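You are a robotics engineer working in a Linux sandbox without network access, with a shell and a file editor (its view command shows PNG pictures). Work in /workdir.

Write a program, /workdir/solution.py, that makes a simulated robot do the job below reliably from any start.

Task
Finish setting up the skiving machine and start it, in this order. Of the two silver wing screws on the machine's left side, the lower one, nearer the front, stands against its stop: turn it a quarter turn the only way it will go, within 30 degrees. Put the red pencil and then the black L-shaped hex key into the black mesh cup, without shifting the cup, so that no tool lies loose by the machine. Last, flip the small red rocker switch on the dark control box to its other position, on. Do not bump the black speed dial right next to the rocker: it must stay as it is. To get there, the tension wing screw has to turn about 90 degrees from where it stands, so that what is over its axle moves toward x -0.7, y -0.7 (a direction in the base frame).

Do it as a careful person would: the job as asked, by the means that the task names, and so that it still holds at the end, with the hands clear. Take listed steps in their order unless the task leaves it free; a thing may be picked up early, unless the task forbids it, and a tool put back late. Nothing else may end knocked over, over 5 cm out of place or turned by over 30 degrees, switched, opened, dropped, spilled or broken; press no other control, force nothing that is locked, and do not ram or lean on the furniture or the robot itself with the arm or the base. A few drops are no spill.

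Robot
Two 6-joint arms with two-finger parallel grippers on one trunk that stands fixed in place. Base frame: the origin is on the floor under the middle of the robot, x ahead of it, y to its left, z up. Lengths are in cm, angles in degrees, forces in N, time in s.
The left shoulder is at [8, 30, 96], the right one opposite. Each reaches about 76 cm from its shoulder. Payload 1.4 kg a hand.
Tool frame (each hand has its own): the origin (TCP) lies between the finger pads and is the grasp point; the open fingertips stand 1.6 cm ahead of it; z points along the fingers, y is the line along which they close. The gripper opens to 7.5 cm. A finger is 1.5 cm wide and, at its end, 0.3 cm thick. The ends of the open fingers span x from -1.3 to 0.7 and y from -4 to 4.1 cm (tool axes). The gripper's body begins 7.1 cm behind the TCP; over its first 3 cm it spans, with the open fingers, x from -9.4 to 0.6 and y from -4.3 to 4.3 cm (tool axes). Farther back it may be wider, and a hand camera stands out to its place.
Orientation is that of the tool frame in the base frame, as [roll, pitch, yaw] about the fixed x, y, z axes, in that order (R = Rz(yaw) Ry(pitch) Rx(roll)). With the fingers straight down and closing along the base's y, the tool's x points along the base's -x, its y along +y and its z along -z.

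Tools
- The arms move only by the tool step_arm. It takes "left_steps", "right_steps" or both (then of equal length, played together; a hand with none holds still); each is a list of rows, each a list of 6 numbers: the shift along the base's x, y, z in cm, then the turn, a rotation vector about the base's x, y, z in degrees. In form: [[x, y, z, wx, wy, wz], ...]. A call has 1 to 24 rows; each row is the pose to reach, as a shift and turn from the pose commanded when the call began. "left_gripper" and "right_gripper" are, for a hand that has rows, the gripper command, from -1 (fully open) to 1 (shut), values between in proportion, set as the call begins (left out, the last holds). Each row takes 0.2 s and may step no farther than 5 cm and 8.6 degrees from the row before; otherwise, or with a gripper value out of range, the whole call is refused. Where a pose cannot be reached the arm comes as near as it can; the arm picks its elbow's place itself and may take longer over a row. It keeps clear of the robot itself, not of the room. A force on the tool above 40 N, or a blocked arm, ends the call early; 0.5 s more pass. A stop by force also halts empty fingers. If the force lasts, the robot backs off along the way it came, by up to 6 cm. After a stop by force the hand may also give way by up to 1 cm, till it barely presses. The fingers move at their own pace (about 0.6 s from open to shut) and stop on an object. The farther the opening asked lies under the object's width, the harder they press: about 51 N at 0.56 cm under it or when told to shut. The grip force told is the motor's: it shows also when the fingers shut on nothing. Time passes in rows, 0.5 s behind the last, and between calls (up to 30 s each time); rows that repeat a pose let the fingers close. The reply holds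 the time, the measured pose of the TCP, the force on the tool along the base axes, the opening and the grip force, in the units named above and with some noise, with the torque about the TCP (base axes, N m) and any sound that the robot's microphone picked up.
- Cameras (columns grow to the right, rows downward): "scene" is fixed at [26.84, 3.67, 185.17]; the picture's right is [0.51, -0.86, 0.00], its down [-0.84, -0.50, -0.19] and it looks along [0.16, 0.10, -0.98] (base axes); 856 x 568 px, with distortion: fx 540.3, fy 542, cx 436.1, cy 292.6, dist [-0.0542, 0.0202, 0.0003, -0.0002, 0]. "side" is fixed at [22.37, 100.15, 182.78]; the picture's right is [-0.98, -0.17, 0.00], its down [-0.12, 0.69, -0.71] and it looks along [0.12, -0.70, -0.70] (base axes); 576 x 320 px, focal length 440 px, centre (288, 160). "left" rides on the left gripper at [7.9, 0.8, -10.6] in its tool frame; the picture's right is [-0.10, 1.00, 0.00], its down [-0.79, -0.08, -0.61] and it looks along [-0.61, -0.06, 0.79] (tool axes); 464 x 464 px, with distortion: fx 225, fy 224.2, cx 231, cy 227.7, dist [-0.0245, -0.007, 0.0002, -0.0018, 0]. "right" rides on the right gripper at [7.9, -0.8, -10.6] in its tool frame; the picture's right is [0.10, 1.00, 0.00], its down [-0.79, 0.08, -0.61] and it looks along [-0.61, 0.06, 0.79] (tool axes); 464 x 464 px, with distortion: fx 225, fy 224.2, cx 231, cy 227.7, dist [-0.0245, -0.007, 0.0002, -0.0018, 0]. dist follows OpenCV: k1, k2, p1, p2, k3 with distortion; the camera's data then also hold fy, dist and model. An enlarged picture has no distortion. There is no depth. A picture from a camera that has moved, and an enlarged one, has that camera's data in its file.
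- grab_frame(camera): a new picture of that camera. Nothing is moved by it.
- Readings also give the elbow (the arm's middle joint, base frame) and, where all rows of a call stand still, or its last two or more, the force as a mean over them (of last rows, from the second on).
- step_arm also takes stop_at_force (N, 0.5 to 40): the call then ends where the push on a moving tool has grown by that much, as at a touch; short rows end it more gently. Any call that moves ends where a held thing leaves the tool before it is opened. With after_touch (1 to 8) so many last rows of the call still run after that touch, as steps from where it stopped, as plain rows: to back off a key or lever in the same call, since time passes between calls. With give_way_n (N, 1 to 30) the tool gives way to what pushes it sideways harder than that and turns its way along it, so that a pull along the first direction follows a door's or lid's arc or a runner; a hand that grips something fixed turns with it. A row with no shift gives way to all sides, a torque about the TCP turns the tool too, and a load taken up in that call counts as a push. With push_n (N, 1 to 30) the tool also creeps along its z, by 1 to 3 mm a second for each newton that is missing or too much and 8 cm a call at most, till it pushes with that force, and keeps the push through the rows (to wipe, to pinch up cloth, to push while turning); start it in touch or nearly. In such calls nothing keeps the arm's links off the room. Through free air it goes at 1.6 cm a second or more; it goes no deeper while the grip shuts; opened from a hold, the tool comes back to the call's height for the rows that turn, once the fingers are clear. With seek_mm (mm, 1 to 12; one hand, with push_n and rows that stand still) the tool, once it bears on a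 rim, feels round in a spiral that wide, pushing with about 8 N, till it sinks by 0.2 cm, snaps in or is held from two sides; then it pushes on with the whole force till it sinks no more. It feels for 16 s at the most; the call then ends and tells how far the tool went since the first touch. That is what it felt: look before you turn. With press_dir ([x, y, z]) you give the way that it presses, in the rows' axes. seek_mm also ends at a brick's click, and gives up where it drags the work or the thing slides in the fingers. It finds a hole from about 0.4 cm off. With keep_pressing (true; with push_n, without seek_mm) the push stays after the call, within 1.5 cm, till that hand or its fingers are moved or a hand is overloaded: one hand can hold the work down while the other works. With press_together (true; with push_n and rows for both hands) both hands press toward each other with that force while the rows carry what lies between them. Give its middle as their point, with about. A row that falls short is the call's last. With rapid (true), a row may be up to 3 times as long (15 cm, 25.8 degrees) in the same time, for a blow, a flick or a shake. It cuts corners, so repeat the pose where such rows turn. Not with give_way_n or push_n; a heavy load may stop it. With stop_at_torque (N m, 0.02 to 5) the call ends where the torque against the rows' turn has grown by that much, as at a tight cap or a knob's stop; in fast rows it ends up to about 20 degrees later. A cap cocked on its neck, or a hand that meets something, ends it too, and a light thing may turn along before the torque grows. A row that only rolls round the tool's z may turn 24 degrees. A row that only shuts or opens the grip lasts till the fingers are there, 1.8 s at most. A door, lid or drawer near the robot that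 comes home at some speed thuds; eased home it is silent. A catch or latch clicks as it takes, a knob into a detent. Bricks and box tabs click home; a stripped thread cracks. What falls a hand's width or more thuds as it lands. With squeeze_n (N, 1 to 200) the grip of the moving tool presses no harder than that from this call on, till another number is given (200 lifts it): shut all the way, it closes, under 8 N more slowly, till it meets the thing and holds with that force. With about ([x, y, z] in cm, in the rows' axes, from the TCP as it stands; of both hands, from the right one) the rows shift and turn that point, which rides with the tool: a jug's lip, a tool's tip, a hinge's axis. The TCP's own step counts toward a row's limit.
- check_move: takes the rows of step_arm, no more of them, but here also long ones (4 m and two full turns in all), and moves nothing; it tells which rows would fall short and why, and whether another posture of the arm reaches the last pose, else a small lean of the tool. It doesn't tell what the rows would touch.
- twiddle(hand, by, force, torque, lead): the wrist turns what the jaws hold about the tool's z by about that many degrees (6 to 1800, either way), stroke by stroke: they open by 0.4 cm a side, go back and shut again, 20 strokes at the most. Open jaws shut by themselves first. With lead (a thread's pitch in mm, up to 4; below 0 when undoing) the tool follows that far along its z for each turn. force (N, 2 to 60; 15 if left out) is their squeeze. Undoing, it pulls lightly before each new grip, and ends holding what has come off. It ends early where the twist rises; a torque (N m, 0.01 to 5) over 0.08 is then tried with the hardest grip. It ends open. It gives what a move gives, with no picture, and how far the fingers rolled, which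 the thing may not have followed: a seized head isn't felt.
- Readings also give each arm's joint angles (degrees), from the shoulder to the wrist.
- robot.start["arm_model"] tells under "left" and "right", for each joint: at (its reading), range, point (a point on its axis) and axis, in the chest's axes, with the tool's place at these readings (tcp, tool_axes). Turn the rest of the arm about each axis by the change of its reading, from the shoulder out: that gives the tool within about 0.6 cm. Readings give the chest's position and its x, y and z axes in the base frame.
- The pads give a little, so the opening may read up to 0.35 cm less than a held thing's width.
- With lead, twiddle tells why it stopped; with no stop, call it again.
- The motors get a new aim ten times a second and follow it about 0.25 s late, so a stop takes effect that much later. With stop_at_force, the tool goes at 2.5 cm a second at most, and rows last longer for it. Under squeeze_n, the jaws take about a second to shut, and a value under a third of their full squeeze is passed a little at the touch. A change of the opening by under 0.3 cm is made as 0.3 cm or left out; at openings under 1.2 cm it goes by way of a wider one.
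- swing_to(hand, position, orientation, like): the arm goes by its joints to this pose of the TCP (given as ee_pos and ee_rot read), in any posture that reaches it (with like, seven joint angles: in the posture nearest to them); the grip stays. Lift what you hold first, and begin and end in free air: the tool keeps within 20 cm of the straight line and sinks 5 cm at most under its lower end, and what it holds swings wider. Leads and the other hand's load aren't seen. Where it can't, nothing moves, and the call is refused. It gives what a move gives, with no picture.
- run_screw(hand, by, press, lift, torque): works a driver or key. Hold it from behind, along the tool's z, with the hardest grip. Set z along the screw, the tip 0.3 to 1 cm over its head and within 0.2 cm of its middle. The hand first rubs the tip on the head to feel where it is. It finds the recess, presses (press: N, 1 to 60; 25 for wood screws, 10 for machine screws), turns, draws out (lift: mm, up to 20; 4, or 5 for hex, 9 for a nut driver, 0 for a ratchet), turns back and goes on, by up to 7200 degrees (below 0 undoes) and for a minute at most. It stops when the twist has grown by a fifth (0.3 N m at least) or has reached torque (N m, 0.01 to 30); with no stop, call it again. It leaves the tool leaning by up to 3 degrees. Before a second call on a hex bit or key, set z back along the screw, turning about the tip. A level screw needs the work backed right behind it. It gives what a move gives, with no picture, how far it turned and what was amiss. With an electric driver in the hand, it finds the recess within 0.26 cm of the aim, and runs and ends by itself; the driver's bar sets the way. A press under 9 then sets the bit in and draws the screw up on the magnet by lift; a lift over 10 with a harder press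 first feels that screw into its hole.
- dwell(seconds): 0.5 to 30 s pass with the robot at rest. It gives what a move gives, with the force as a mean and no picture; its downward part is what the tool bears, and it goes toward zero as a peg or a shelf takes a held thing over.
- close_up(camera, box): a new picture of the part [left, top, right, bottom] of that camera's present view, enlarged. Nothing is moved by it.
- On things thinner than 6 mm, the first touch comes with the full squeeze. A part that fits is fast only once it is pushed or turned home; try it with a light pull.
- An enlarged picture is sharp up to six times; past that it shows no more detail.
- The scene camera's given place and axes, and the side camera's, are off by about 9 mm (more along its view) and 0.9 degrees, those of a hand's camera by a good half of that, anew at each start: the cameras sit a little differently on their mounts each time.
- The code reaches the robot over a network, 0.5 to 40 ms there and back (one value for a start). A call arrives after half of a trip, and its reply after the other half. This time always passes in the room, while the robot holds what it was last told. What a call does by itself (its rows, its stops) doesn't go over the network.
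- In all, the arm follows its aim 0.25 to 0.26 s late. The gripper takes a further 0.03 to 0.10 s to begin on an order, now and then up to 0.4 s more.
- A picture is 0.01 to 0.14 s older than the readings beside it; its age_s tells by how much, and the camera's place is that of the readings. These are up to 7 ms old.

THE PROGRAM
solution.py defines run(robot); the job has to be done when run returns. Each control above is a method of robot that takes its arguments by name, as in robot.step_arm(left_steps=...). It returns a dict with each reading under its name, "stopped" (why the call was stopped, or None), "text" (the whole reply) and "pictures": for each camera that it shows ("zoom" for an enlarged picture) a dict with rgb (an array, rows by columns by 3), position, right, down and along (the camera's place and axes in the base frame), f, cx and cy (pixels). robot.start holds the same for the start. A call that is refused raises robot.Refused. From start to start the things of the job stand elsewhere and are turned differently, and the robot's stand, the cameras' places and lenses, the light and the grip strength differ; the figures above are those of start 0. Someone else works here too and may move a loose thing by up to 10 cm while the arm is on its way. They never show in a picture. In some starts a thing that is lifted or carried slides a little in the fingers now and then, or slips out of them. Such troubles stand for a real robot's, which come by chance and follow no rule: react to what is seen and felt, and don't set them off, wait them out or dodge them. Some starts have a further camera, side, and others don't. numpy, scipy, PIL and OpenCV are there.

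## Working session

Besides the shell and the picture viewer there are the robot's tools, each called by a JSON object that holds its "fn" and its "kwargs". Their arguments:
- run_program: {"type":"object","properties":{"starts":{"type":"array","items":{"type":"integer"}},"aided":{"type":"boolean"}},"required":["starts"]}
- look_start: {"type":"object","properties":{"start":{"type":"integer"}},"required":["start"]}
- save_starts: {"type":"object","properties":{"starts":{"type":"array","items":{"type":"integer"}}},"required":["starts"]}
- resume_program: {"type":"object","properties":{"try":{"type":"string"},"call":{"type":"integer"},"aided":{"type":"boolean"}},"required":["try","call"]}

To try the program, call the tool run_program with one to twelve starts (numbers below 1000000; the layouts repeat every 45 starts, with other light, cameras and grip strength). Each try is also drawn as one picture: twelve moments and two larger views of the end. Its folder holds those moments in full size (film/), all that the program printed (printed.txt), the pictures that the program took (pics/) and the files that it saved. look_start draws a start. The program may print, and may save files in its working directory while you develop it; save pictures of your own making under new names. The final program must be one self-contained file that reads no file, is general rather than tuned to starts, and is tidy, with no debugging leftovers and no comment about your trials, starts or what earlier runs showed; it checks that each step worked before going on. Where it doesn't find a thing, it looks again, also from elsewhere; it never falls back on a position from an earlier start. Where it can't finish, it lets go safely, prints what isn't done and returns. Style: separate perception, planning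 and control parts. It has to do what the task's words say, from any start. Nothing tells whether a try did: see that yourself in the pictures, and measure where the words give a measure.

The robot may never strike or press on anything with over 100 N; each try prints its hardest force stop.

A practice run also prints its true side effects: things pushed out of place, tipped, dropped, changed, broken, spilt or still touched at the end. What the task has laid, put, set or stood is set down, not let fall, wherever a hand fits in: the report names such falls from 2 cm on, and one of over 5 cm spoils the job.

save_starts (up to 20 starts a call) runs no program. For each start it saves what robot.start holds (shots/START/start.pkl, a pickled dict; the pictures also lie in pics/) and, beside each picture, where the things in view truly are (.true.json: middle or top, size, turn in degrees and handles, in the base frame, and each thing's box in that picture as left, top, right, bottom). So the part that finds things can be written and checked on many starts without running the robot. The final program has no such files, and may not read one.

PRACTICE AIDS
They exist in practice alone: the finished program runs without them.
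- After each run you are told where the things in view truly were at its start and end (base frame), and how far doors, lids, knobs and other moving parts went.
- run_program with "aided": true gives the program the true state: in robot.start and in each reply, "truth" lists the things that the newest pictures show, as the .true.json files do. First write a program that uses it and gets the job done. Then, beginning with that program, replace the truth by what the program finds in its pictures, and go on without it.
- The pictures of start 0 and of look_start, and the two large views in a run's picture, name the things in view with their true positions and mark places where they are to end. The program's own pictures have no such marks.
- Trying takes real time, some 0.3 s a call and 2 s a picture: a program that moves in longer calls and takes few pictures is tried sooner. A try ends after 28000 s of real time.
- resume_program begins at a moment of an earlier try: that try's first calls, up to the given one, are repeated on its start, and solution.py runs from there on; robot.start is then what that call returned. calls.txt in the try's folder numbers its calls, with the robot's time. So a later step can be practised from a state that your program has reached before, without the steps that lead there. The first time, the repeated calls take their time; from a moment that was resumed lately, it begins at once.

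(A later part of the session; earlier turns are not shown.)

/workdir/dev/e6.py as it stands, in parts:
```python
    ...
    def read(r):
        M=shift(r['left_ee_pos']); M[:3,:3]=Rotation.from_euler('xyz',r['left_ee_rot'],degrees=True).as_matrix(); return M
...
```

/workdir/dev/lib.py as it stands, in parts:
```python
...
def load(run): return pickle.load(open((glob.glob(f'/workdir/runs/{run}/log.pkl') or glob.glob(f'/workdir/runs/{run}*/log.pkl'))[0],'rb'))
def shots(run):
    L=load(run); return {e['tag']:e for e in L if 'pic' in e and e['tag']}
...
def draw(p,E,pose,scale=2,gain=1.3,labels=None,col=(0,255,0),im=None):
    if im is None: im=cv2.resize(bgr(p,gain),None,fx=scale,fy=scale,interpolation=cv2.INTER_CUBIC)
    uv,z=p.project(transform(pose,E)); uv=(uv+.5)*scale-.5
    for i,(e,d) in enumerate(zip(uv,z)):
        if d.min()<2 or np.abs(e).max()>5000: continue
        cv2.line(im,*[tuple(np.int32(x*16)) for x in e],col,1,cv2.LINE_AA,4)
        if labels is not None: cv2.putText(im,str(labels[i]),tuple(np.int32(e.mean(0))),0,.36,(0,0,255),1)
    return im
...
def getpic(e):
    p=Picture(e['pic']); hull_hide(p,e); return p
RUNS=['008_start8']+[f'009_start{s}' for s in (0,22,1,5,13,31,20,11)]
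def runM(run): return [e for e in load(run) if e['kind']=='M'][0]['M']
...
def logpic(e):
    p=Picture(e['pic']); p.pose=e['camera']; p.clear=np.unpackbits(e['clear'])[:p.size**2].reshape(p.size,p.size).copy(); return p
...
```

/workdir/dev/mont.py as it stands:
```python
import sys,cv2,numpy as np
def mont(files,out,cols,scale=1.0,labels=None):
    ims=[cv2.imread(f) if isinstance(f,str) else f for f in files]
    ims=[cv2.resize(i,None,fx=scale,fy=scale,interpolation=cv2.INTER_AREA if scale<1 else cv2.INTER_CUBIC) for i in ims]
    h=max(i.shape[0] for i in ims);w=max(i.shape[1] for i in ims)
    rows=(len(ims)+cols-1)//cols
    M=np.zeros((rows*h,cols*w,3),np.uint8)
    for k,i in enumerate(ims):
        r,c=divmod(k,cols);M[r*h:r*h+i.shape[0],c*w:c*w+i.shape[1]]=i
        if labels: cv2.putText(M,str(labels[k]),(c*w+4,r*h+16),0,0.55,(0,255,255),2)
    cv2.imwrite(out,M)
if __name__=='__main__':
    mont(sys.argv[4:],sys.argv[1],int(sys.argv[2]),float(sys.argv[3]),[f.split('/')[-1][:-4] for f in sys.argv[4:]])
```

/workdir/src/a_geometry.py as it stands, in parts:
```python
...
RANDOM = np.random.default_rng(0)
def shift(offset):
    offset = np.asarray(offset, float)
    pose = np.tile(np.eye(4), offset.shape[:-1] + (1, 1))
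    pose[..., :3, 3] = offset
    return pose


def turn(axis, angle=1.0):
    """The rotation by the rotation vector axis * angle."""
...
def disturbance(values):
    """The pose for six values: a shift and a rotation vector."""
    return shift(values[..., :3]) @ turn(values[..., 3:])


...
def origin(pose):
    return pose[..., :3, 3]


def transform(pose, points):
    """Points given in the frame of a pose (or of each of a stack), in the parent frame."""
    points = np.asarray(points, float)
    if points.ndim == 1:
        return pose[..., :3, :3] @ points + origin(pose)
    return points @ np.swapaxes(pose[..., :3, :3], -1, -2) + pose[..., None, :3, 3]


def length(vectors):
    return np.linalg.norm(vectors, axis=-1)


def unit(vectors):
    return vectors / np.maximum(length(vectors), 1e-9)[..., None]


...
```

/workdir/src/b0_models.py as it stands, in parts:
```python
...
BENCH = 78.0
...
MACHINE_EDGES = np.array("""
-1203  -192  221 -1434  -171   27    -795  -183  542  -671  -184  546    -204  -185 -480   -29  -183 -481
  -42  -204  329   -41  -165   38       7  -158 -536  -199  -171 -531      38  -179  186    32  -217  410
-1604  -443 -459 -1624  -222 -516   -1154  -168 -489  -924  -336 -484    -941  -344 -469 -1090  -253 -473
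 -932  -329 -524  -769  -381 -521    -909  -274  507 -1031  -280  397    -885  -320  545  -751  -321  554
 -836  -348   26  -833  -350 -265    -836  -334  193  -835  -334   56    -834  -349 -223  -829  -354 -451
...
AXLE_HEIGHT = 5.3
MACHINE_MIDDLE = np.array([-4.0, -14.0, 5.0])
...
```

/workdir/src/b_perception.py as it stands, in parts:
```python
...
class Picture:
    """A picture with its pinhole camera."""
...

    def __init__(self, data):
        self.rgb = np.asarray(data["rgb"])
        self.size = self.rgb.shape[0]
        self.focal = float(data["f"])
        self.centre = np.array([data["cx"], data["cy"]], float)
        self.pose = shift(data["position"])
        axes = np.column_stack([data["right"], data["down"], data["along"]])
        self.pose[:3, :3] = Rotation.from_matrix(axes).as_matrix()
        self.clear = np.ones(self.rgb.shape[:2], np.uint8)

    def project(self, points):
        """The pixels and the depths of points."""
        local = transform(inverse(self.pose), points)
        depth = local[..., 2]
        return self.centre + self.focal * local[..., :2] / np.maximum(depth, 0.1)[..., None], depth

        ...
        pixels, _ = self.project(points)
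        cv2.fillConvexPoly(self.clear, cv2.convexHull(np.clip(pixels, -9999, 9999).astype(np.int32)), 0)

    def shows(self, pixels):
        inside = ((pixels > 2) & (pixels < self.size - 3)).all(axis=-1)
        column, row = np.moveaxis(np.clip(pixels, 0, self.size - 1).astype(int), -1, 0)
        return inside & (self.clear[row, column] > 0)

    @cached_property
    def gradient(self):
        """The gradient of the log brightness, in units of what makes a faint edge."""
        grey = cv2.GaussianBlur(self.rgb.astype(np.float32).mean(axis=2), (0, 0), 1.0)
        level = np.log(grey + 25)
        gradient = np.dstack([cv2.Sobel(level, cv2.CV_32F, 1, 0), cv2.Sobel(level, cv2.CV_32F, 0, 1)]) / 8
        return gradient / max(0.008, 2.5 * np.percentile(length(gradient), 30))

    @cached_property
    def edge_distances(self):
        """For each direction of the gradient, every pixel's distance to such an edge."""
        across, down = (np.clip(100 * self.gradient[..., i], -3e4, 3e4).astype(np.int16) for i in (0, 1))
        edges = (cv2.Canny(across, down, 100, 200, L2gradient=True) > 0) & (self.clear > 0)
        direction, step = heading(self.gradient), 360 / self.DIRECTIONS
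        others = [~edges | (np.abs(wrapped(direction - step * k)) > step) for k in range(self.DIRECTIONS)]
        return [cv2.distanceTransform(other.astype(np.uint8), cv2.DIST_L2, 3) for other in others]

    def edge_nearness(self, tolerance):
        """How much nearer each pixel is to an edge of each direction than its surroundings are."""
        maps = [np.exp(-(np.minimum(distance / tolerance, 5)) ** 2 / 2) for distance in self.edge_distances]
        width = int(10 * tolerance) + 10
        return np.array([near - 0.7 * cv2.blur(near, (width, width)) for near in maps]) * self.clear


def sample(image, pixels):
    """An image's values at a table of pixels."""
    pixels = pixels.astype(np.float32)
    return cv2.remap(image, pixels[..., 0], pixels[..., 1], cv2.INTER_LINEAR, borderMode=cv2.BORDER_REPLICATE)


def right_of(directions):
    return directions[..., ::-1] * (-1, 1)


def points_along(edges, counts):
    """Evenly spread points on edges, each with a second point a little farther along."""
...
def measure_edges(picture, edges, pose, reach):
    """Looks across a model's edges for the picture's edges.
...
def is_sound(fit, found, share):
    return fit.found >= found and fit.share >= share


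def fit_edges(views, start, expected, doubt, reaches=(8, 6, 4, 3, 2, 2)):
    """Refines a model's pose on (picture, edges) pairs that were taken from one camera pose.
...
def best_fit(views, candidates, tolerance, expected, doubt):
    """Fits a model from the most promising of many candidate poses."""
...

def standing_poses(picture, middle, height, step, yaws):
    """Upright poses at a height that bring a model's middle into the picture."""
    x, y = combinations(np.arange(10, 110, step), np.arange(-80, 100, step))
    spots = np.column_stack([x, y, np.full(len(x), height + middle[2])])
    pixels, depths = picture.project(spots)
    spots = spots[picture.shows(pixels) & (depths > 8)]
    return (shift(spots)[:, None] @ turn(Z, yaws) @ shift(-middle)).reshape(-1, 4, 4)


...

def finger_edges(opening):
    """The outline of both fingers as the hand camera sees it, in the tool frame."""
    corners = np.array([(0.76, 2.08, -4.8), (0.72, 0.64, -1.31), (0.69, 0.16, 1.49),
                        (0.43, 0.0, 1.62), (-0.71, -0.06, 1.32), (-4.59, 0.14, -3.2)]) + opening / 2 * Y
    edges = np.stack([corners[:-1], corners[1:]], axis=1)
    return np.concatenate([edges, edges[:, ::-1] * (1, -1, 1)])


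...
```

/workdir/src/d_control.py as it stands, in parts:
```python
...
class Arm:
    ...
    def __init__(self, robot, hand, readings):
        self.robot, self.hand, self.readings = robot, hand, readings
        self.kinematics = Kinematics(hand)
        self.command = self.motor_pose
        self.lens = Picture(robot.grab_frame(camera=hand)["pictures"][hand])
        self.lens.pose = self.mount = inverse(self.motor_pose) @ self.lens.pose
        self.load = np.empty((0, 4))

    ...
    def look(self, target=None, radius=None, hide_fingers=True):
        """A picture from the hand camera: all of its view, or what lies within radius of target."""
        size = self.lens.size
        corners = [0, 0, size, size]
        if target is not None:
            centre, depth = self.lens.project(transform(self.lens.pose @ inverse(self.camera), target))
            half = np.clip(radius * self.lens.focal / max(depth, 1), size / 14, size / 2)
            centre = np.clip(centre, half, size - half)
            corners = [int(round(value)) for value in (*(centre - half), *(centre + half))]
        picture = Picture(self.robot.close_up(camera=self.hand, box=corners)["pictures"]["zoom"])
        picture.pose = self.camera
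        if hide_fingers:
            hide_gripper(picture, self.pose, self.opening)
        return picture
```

View /workdir/v/a.png

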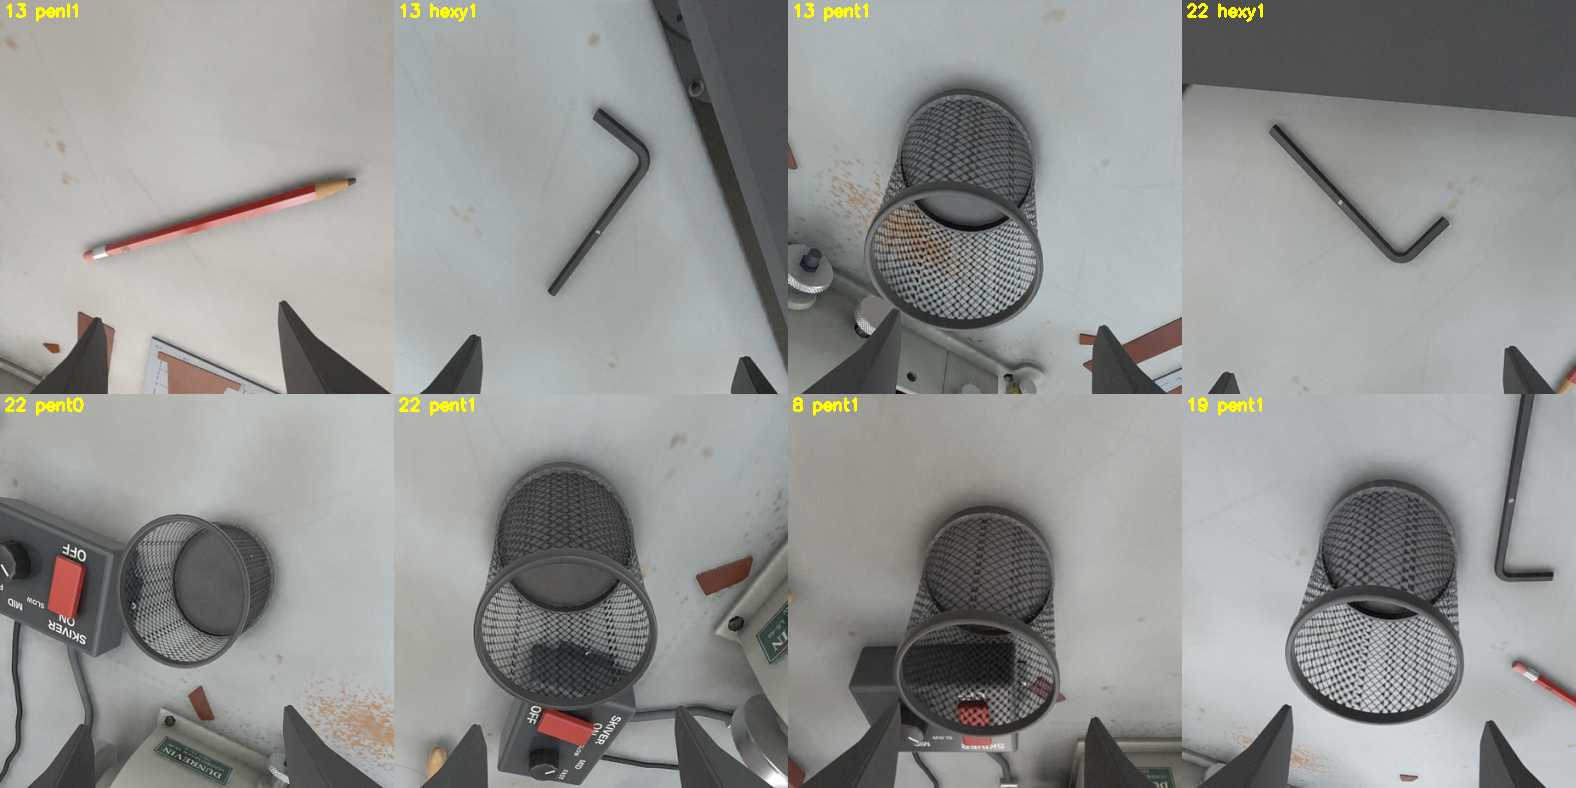

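```bash
cd /workdir && cat >> src/b0_models.py <<'E'


def closed(corners):
    """The edges of a polygon."""
    return np.stack([corners, np.roll(corners, -1, axis=0)], axis=1)


def circle(radius, height, count=24):
    return transform(turn(Z, np.arange(count) * 360 / count), (radius, 0, height))


def rectangle(x0, x1, y0, y1, z):
    return np.array([(x0, y0, z), (x1, y0, z), (x1, y1, z), (x0, y1, z)], float)


# The frames of the cup and of the control box lie on the bench: under the cup's middle, and under
# the rocker's pivot with x toward ON.
CUP_HEIGHT, CUP_RADIUS, CUP_FLOOR = 9.8, 4.0, 0.3
CUP_RIM = np.vstack([circle(4.0, 9.45), circle(3.97, 9.75)])
CUP_BASE = np.vstack([circle(3.95, 0.0), circle(3.95, 0.4)])
CUP_MOUTH = closed(circle(3.62, 9.6)[::-1])
CUP_RINGS = np.vstack([closed(circle(4.0, 9.6)), closed(circle(3.95, 0.2)), CUP_MOUTH])

BOX_CORNERS = np.vstack([rectangle(-3.62, 4.8, -8.87, 3.1, z) for z in (0.2, 4.25)]
                        + [rectangle(-3.4, 4.6, -8.65, 2.9, 4.55)])
DIAL = np.array([-0.1, -5.1, 6.5])
ROCKER_PIVOT = np.array([0.0, 0.0, 4.9])
ROCKER_FACE = rectangle(-1.9, 1.9, -1.05, 1.05, 0.55)[::-1]
OFF, ON = -9, 9


def rocker_face(tilt):
    return transform(shift(ROCKER_PIVOT) @ turn(Y, tilt), ROCKER_FACE)


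# A tool's frame is in the middle of its shaft, with x along it. Its body runs along the axes; it shows
# as a thin stroke of its colour along the strokes, and not along the gaps.
Tool = namedtuple("Tool", "name radius colour axes strokes gaps")
PENCIL = Tool("pencil", 0.38, "redness",
              axes=np.array([[(-8.6, 0, 0), (8.6, 0, 0)]]),
              strokes=np.array([[(-6.4, 0, 0), (0, 0, 0)], [(0, 0, 0), (6.4, 0, 0)]]),
              gaps=np.array([[(-10.5, 0, 0), (-8.9, 0, 0)], [(8.9, 0, 0), (10.5, 0, 0)]]))
KEY = Tool("hex key", 0.24, "darkness",
           axes=np.array([[(-4.65, 0, 0), (4.6, 0, 0)], [(4.6, 0, 0), (4.6, 3.35, 0)]]),
           strokes=np.array([[(-4.5, 0, 0), (-0.4, 0, 0)], [(-0.4, 0, 0), (3.9, 0, 0)], [(4.6, 0.7, 0), (4.6, 3.1, 0)]]),
           gaps=np.array([[(-6.2, 0, 0), (-5.0, 0, 0)], [(5.3, 0, 0), (6.5, 0, 0)],
                          [(4.6, 3.7, 0), (4.6, 4.9, 0)], [(4.6, -1.9, 0), (4.6, -0.7, 0)]]))
E
python3 - <<'E'
s=open('/workdir/src/b_perception.py').read()
a=s.index('def standing_poses(');b=s.index('def finger_edges(')
new='''def standing_poses(picture, where, step, mark, height, yaws, least_dip=20):
    """Upright poses at a height that bring a model's mark onto a grid of pixels, where a mask allows."""
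    pixels = step * np.argwhere((where & (picture.clear > 0))[::step, ::step])[:, ::-1]
    rays = unit(np.column_stack([pixels - picture.centre, np.full(len(pixels), picture.focal)])) @ picture.pose[:3, :3].T
    rays = rays[rays[:, 2] < -np.sin(np.radians(least_dip))]
    spots = origin(picture.pose) + rays * (height + mark[2] - picture.pose[2, 3]) / rays[:, 2:]
    return (shift(spots)[:, None] @ turn(Z, yaws) @ shift(-mark)).reshape(-1, 4, 4)


def outline(picture, pose, corners):
    """The edges that bound a dark convex body in a picture."""
    pixels, _ = picture.project(transform(pose, corners))
    return closed(corners[cv2.convexHull(pixels.astype(np.float32), clockwise=True, returnPoints=False).ravel()])


def search_machine(pictures):
    """Looks for the machine anywhere in pictures whose camera may be well off its given pose."""
    views = [(picture, MACHINE_EDGES) for picture in pictures]
    for error in (0, -6, 6):
        poses = standing_poses(pictures[0], True, 5, MACHINE_MIDDLE, BENCH + AXLE_HEIGHT + error,
                               np.arange(-80, 81, 5), least_dip=12)
        fit = best_fit(views, poses, 3, None, (3, 8))
        if is_sound(fit, 120, 0.55):
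            return fit
    return None


def find_cup(picture):
    """The cup's pose, or None."""
    poses = np.vstack([standing_poses(picture, True, 4, CUP_HEIGHT * Z, BENCH + error, [0.0]) for error in (-1, 1)])
    if not len(poses):
        return None
    pose = best_fit([(picture, CUP_RINGS)], poses, 3, None, (1, 1)).pose
    edges = np.vstack([outline(picture, pose, CUP_RIM), outline(picture, pose, CUP_BASE), CUP_MOUTH])
    fit = fit_edges([(picture, edges)], pose, pose, (0.5, 0.5), (4, 3, 2, 2))
    return fit


def find_box(picture):
    """The control box's pose, or None."""
    poses = standing_poses(picture, picture.redness > 0.45, 4, ROCKER_PIVOT + 0.55 * Z, BENCH, np.arange(0, 360, 6))
    if not len(poses):
        return None
    face = closed(rocker_face(0))
    pose = best_fit([(picture, np.vstack([closed(BOX_CORNERS[:4]), closed(BOX_CORNERS[4:8]), face]))], poses, 4, None, (1, 1)).pose
    return max((fit_edges([(picture, np.vstack([outline(picture, pose, BOX_CORNERS), closed(rocker_face(tilt))]))],
                          pose, pose, (1, 1), (6, 4, 3, 2, 2)) for tilt in (OFF, ON)), key=lambda fit: fit.found)


def stroke_strengths(picture, tool, strokes, poses):
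    """For each pose and stroke, from 0 to 1, how clearly a line of a tool's colour and width runs there."""
    colour = getattr(picture, tool.colour)
    points, _ = points_along(strokes, [8] * len(strokes))
    strengths = []
    for part in np.array_split(poses, len(poses) // 10000 + 1):
        (pixels, depths), (ahead, _) = (picture.project(transform(part, p)) for p in points)
        aside = right_of(unit(ahead - pixels)) * (1.5 + 2 * tool.radius * picture.focal / np.maximum(depths, 5))[..., None]
        contrast = sample(colour, pixels) - np.maximum(sample(colour, pixels + aside), sample(colour, pixels - aside))
        strengths.append(np.tanh(np.maximum(contrast, 0) / 0.3) * picture.shows(pixels))
    return np.vstack(strengths).reshape(len(poses), len(strokes), -1).mean(axis=-1)


def find_tool(picture, tool):
    """The pose of a tool that lies on the bench, or None."""
    def rate(poses):
        strokes, gaps = (stroke_strengths(picture, tool, lines, poses) for lines in (tool.strokes, tool.gaps))
        return (strokes.mean(axis=1) + strokes.min(axis=1)) / 2 - 0.5 * gaps.mean(axis=1)

    thin = cv2.morphologyEx(getattr(picture, tool.colour), cv2.MORPH_TOPHAT, np.ones((21, 21))) > 0.3
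    poses = standing_poses(picture, thin, 2, 0 * Z, BENCH + tool.radius, np.arange(0, 180, 4), least_dip=25)
    if not len(poses):
        return None
    poses = poses[np.argsort(-stroke_strengths(picture, tool, tool.axes[:1] * 0.7, poses)[:, 0])[:4000]]
    poses = np.vstack([poses @ flip for flip in (np.eye(4), *turn(np.eye(3), 180))])
    for spread in (0.4, 0.2, 0.1):
        leaders = poses[np.argsort(-rate(poses))[:40]]
        poses = np.repeat(leaders, 50, axis=0) @ disturbance(RANDOM.normal(size=(2000, 6)) * (2, 0.5, 0, 0, 0, 5) * spread)
    scores = rate(poses)
    return poses[scores.argmax()], scores.max()


'''
s=s[:a]+new+s[b:]
s=s.replace('''    @cached_property
    def gradient(self):
        """The gradient of the log brightness, in units of what makes a faint edge."""
''','''    @cached_property
    def levels(self):
        return np.log(cv2.GaussianBlur(self.rgb.astype(np.float32), (0, 0), 0.8) + 20)

    @cached_property
    def redness(self):
        return self.levels[..., 0] - self.levels[..., 1]

    @cached_property
    def darkness(self):
        return -self.levels[..., 0]

    @cached_property
    def gradient(self):
        """The gradient of the log brightness, in units of what makes a faint edge."""
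''')
open('/workdir/src/b_perception.py','w').write(s)
E
cat > dev/t10.py <<'E'
from lib import *
what=sys.argv[1]; rows=[]
for s in (13,22,8,5,19,25):
    run=f'014_start{s}'; P=shots(run); M=runM(run); print(s,end=': ')
    L=load(run); T={}
    for e in L:
        if 'r' not in e: continue
        for t in e['r'].get('truth') or []:
            if 'pic' in e or t['name'] not in T: T[t['name']]=t
        if 'pic' not in e or not e['tag']: continue
        p=logpic(e); t0=time.time()
        if what in('cup','box'):
            f=(find_cup if what=='cup' else find_box)(p); X=np.array(T['pen pot']['centre'])-4.9*Z if what=='cup' else transform(M,(-22.7,-47.3,-5.3))
            res=f and (f.pose,f'{f.found}/{f.share:.2f}')
            vis=p.shows(p.project(X+(9.8 if what=='cup' else 5)*Z)[0])
        else:
            tool=PENCIL if what=='pencil' else KEY; f=find_tool(p,tool); X=np.array(T[tool.name]['centre']); res=f and (f[0]@shift((0,0,0) if what=='pencil' else (.1,1.55,0)),f'{f[1]:.2f}')
            vis=p.shows(p.project(X)[0])
        if not res: print('V-' if vis else '-',end=' '); continue
        d=length(origin(res[0])-X); rows.append((vis,d<3,res[1],time.time()-t0))
        print(('V' if vis else '')+(f'[{res[1]} {d:.1f}]' if d<3 else f'x{res[1]}'),end=' ')
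    print(flush=True)
print('time',np.max([r[3] for r in rows]))
E
cd dev; export OMP_NUM_THREADS=1; (python3 t10.py cup >/tmp/a 2>&1; python3 t10.py box >>/tmp/a 2>&1) & (python3 t10.py pencil >/tmp/b 2>&1; python3 t10.py key >>/tmp/b 2>&1); wait; cat /tmp/a /tmp/b
```

```text
13: V[58/0.76 1.2] x15/0.24 V[44/0.58 1.5] V[48/0.63 1.8] x12/0.36 V[45/0.59 1.8] x16/0.09 x19/0.09 x18/0.09 x24/0.10 V[90/0.52 1.3] V[70/0.34 1.5] 
22: x21/0.28 x13/0.25 x14/0.22 x16/0.27 x14/0.19 V[46/0.61 1.8] x10/0.08 x27/0.16 x12/0.07 x19/0.07 V[101/0.59 0.8] V[100/0.48 1.4] 
8: V[29/0.38 1.4] x18/0.28 V[35/0.54 1.7] [28/0.48 1.9] x20/0.26 [32/0.58 2.3] x13/0.14 x17/0.08 x21/0.13 x26/0.12 V[77/0.51 1.4] V[60/0.37 2.5] 
5: V[35/0.64 2.2] V[36/0.82 1.0] x15/0.23 x17/0.31 V[37/0.59 0.9] V[59/0.78 1.2] x18/0.09 x23/0.09 x18/0.31 x23/0.11 V[104/0.61 0.8] V[103/0.54 0.5] 
19: V[45/0.92 0.5] V[51/0.67 0.7] V[58/0.74 0.7] [30/0.61 1.0] x11/0.14 x26/0.34 x11/0.06 x17/0.07 V[46/0.57 0.2] [51/0.55 1.1] V[110/0.67 0.7] V[83/0.41 0.6] 
25: V[55/0.72 1.0] V[56/0.79 1.5] x16/0.31 V[21/0.46 1.8] x16/0.24 V[31/0.41 1.8] x14/0.11 x15/0.08 x25/0.21 x24/0.10 V[103/0.62 1.3] x28/0.48 
time 0.5452940464019775
13: V[20/0.49 1.6] V[13/0.50 1.0] V[10/0.37 1.6] x5/0.25 x10/0.34 x16/0.52 x3/0.04 x2/0.03 x2/0.05 - - - 
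22: x6/0.40 x9/0.43 x18/0.41 x9/0.32 x10/0.23 V[18/0.64 2.1] x5/0.06 x9/0.13 x2/0.04 - V[23/0.39 1.3] V[37/0.51 1.4] 
8: V[29/0.71 2.2] x7/0.29 V[10/0.38 1.2] V[12/0.44 2.0] x5/0.33 V[15/0.58 1.6] x7/0.09 x2/0.02 - - V[35/0.60 1.8] Vx24/0.33 
5: V[15/0.79 1.6] V[22/0.71 1.9] x12/0.43 x8/0.29 x11/0.30 V[16/0.80 0.4] x2/0.03 x1/0.01 - - - x6/0.14 
19: V[31/0.74 1.1] V[22/0.79 1.4] V[18/0.69 0.6] V[16/0.55 1.5] x10/0.42 V[17/0.63 1.8] x1/0.02 x2/0.02 x1/0.03 - - x5/0.10 
25: V[10/0.67 0.9] - x16/0.33 x7/0.17 x11/0.18 V[11/0.61 0.3] x1/0.01 x2/0.03 x0/0.00 x4/0.05 [5/0.71 1.9] - 
time 0.22961664199829102
13: V[0.84 2.9] V[0.96 0.7] x0.24 V[0.86 1.3] V[0.89 1.2] V[0.92 1.1] V[0.99 1.4] V[0.99 1.5] x0.25 - x0.14 x0.11 
22: Vx0.63 x0.20 Vx0.58 x0.84 V[0.99 1.3] x0.87 V[0.99 0.8] V[0.99 0.9] x0.20 - x0.23 x0.24 
8: V[0.83 1.2] V[0.81 1.0] V[0.80 0.8] V[0.95 1.1] x0.19 V[0.91 1.4] V[0.98 1.1] V[0.98 1.4] x0.11 - x0.19 x0.25 
5: V[0.51 2.4] x0.34 V[0.96 2.9] V[0.90 0.2] V[0.88 0.7] x0.87 V[0.98 0.7] V[0.98 0.9] - - - x0.10 
19: V[0.98 0.7] V[0.97 1.0] x0.26 V[0.93 1.3] Vx0.94 V[0.66 2.8] V[0.99 1.5] V[1.00 1.5] V[0.85 1.8] x0.12 x0.16 x0.52 
25: V[0.74 0.9] - x0.55 V[0.94 0.7] V[0.97 1.0] V[0.98 1.0] V[1.00 0.6] V[1.00 0.6] V[0.76 1.8] x0.45 x0.12 - 
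time 0.2922403812408447
13: x0.76 V[0.98 0.9] x0.69 V[0.98 1.1] x0.59 x0.79 x0.39 x0.38 V[0.99 0.9] V[0.99 1.0] x0.51 x0.61 
22: V[0.70 2.3] x0.35 Vx0.95 V[0.93 2.3] V[0.98 1.1] x0.61 x0.34 x0.28 V[1.00 2.0] V[0.99 1.7] x0.60 x0.84 
8: x0.70 V[0.96 1.2] Vx0.58 V[0.96 1.2] x0.50 x0.80 x0.36 x0.31 V[0.99 0.9] V[0.95 1.0] x0.50 x0.67 
5: Vx0.62 Vx0.63 x0.60 Vx0.65 Vx0.74 Vx0.80 Vx0.31 x0.27 V[0.65 1.1] V[0.86 1.0] x0.51 x0.55 
19: x0.69 V[0.97 0.3] x0.61 V[0.98 1.3] x0.82 x0.81 x0.30 x0.30 V[0.98 0.7] V[0.98 0.5] V[0.99 0.2] V[0.91 0.3] 
25: V[0.93 1.2] V[0.89 1.2] x0.57 V[0.96 0.9] x0.52 V[0.97 1.3] x0.41 x0.42 V[0.96 1.2] V[0.97 1.3] Vx0.51 x0.52 
time 0.993896484375
```

```bash
cd /workdir/dev && python3 - <<'E'
from lib import *
ims=[];lab=[]
for s,t in ((5,'hexy0'),(5,'hexy1'),(5,'t3'),(22,'pent1')):
    p=logpic(shots(f'014_start{s}')[t]); f=find_tool(p,KEY); ims.append(draw(p,KEY.gaps,f[0],1)); lab.append(f'{s} {t} {f[1]:.2f}')
for s,t in ((13,'pent1'),(19,'pent1'),(8,'pent1'),(25,'pent1')):
    p=logpic(shots(f'014_start{s}')[t]); f=find_cup(p); pose=f.pose
    ims.append(draw(p,np.vstack([outline(p, pose, CUP_RIM), outline(p, pose, CUP_BASE), CUP_MOUTH]),f.pose,1)); lab.append(f'{s} {t} {f.share:.2f}')
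mont(ims,'/workdir/v/a.png',4,.85,lab)
E
```

```text
(no output)
```

View /workdir/v/a.png

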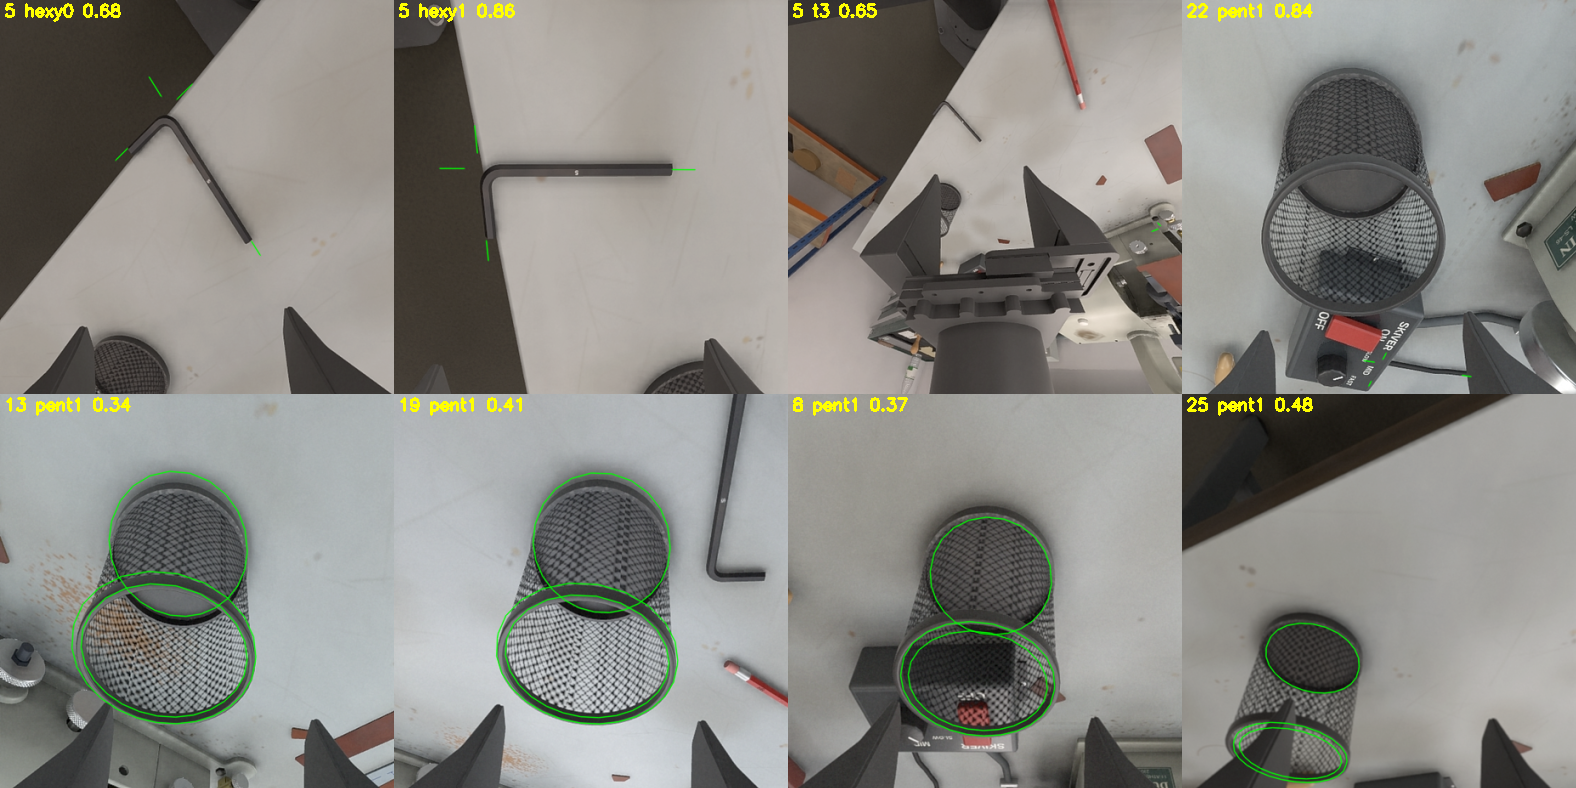

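```bash
cd /workdir && python3 - <<'E'
s=open('src/b_perception.py').read()
a=s.index('    def __init__(self, data):');b=s.index('    def project(')
s=s[:a]+'''    def __init__(self, rgb, focal, centre, pose):
        self.rgb, self.focal, self.centre, self.pose = rgb, focal, centre, pose
        self.size = len(rgb)
        self.clear = np.ones(rgb.shape[:2], np.uint8)

    @classmethod
    def of(cls, data):
        pose = shift(data["position"])
        pose[:3, :3] = Rotation.from_matrix(np.column_stack([data["right"], data["down"], data["along"]])).as_matrix()
        return cls(np.asarray(data["rgb"]), float(data["f"]), np.array([data["cx"], data["cy"]], float), pose)

    def reduced(self, factor):
        size = int(self.size * min(factor, 1))
        scale = size / self.size
        rgb, clear = (cv2.resize(image, (size, size), interpolation=cv2.INTER_AREA) for image in (self.rgb, self.clear))
        smaller = Picture(rgb, self.focal * scale, (self.centre + 0.5) * scale - 0.5, self.pose)
        smaller.clear = clear
        return smaller

'''+s[b:]
open('src/b_perception.py','w').write(s)
s=open('src/d_control.py').read().replace('Picture(robot.grab','Picture.of(robot.grab').replace('Picture(self.robot','Picture.of(self.robot'); open('src/d_control.py','w').write(s)
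s=open('dev/lib.py').read().replace("Picture(e['pic'])","Picture.of(e['pic'])"); open('dev/lib.py','w').write(s)
E
cat > dev/t11.py <<'E'
from lib import *
def model(p,pose,v):
    R,h0,ri,hi,rb,hb,rw=v
    rim=np.vstack([circle(R,h0),circle(R-.03,9.8)]); base=np.vstack([circle(rb,0),circle(rb,hb)])
    w=outline(p,pose,np.vstack([circle(rw,1.0),circle(rw,9)])); w=w[length(w[:,1]-w[:,0])>5]
    return np.vstack([outline(p,pose,rim),outline(p,pose,base),closed(circle(ri,hi)[::-1]),w])
v=np.array([4,9.45,3.62,9.6,3.9,.6,3.85]); D=[]
for s in (13,22,8,5,19,25):
    P=shots(f'014_start{s}')
    for t in ('pent0','pent1'):
        if (s,t)==(25,'pent1'): continue
        p=logpic(P[t]); pose=find_cup(p).pose; d=length(origin(p.pose)-transform(pose,9*Z)); q=p.reduced(11*d/p.focal)
        f=fit_edges([(q,model(q,pose,v))],pose,pose,(2,3),(6,5,4,3,2,2)); D.append([q,f.pose,pose])
def ev(v,keep=False):
    o=[]
    for d in D:
        f=fit_edges([(d[0],model(d[0],d[1],v))],d[1],d[2],(2,3),(3,2,2)); off=measure_edges(d[0],model(d[0],d[1],v),f.pose,2)[2]
        o.append(np.nansum(np.exp(-off**2/.5))/len(off))
        if keep: d[1]=f.pose; print(round(f.share,2),np.degrees(f.pose[:2,2]).round(1),round(f.pose[2,3],1),end='; ')
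    return np.mean(o)
best=ev(v,True)
for step in (.1,.1,.05,.05,.03):
    for i in range(1,len(v)):
        for sg in (1,-1):
            w=v.copy(); w[i]+=sg*step; e=ev(w)
            if e>best: best,v=e,w; break
    print(best,v)
ev(v,True)
mont([cv2.resize(draw(d[0],model(d[0],d[1],v),d[1],2),(380,380)) for d in D[:8]],'/workdir/v/a.png',4)
E
cd dev; python3 t11.py
```

```text
0.73 [-2.3 -0.8] 78.7; 0.75 [-0.7 -0.2] 78.2; 0.62 [-1.2  0.6] 78.3; 0.55 [0.2 0.7] 77.9; 0.62 [-2.2  0.3] 78.2; 0.4 [ 0.5 -0.5] 77.2; 0.74 [-1.1 -1.6] 78.3; 0.73 [-2.5 -0.2] 78.2; 0.81 [-1.7 -1.1] 78.6; 0.78 [-0.9 -0.5] 78.3; 0.77 [-2.3 -1. ] 78.4; 0.5305435049738704 [4.   9.55 3.62 9.6  4.   0.7  3.85]
0.5372910600404335 [4.   9.55 3.62 9.6  4.   0.8  3.85]
0.5597269118704561 [4.   9.6  3.67 9.55 4.   0.85 3.85]
0.5762713506598366 [4.   9.65 3.67 9.5  4.   0.9  3.85]
0.5953633099158022 [4.   9.68 3.7  9.47 4.   0.9  3.85]
0.82 [-0.5 -0. ] 78.5; 0.84 [-1.3 -0.8] 78.2; 0.6 [-0.4  0.6] 78.1; 0.67 [-0.8  1.2] 77.8; 0.74 [-0.4  0.3] 78.2; 0.45 [ 0.  -0.4] 77.3; 0.8 [-0.  -0.2] 78.2; 0.89 [-0.6  0.2] 78.2; 0.9 [-0.2 -0.2] 78.4; 0.87 [-1.4 -1. ] 78.2; 0.87 [-0.8 -0.3] 78.3; 
```

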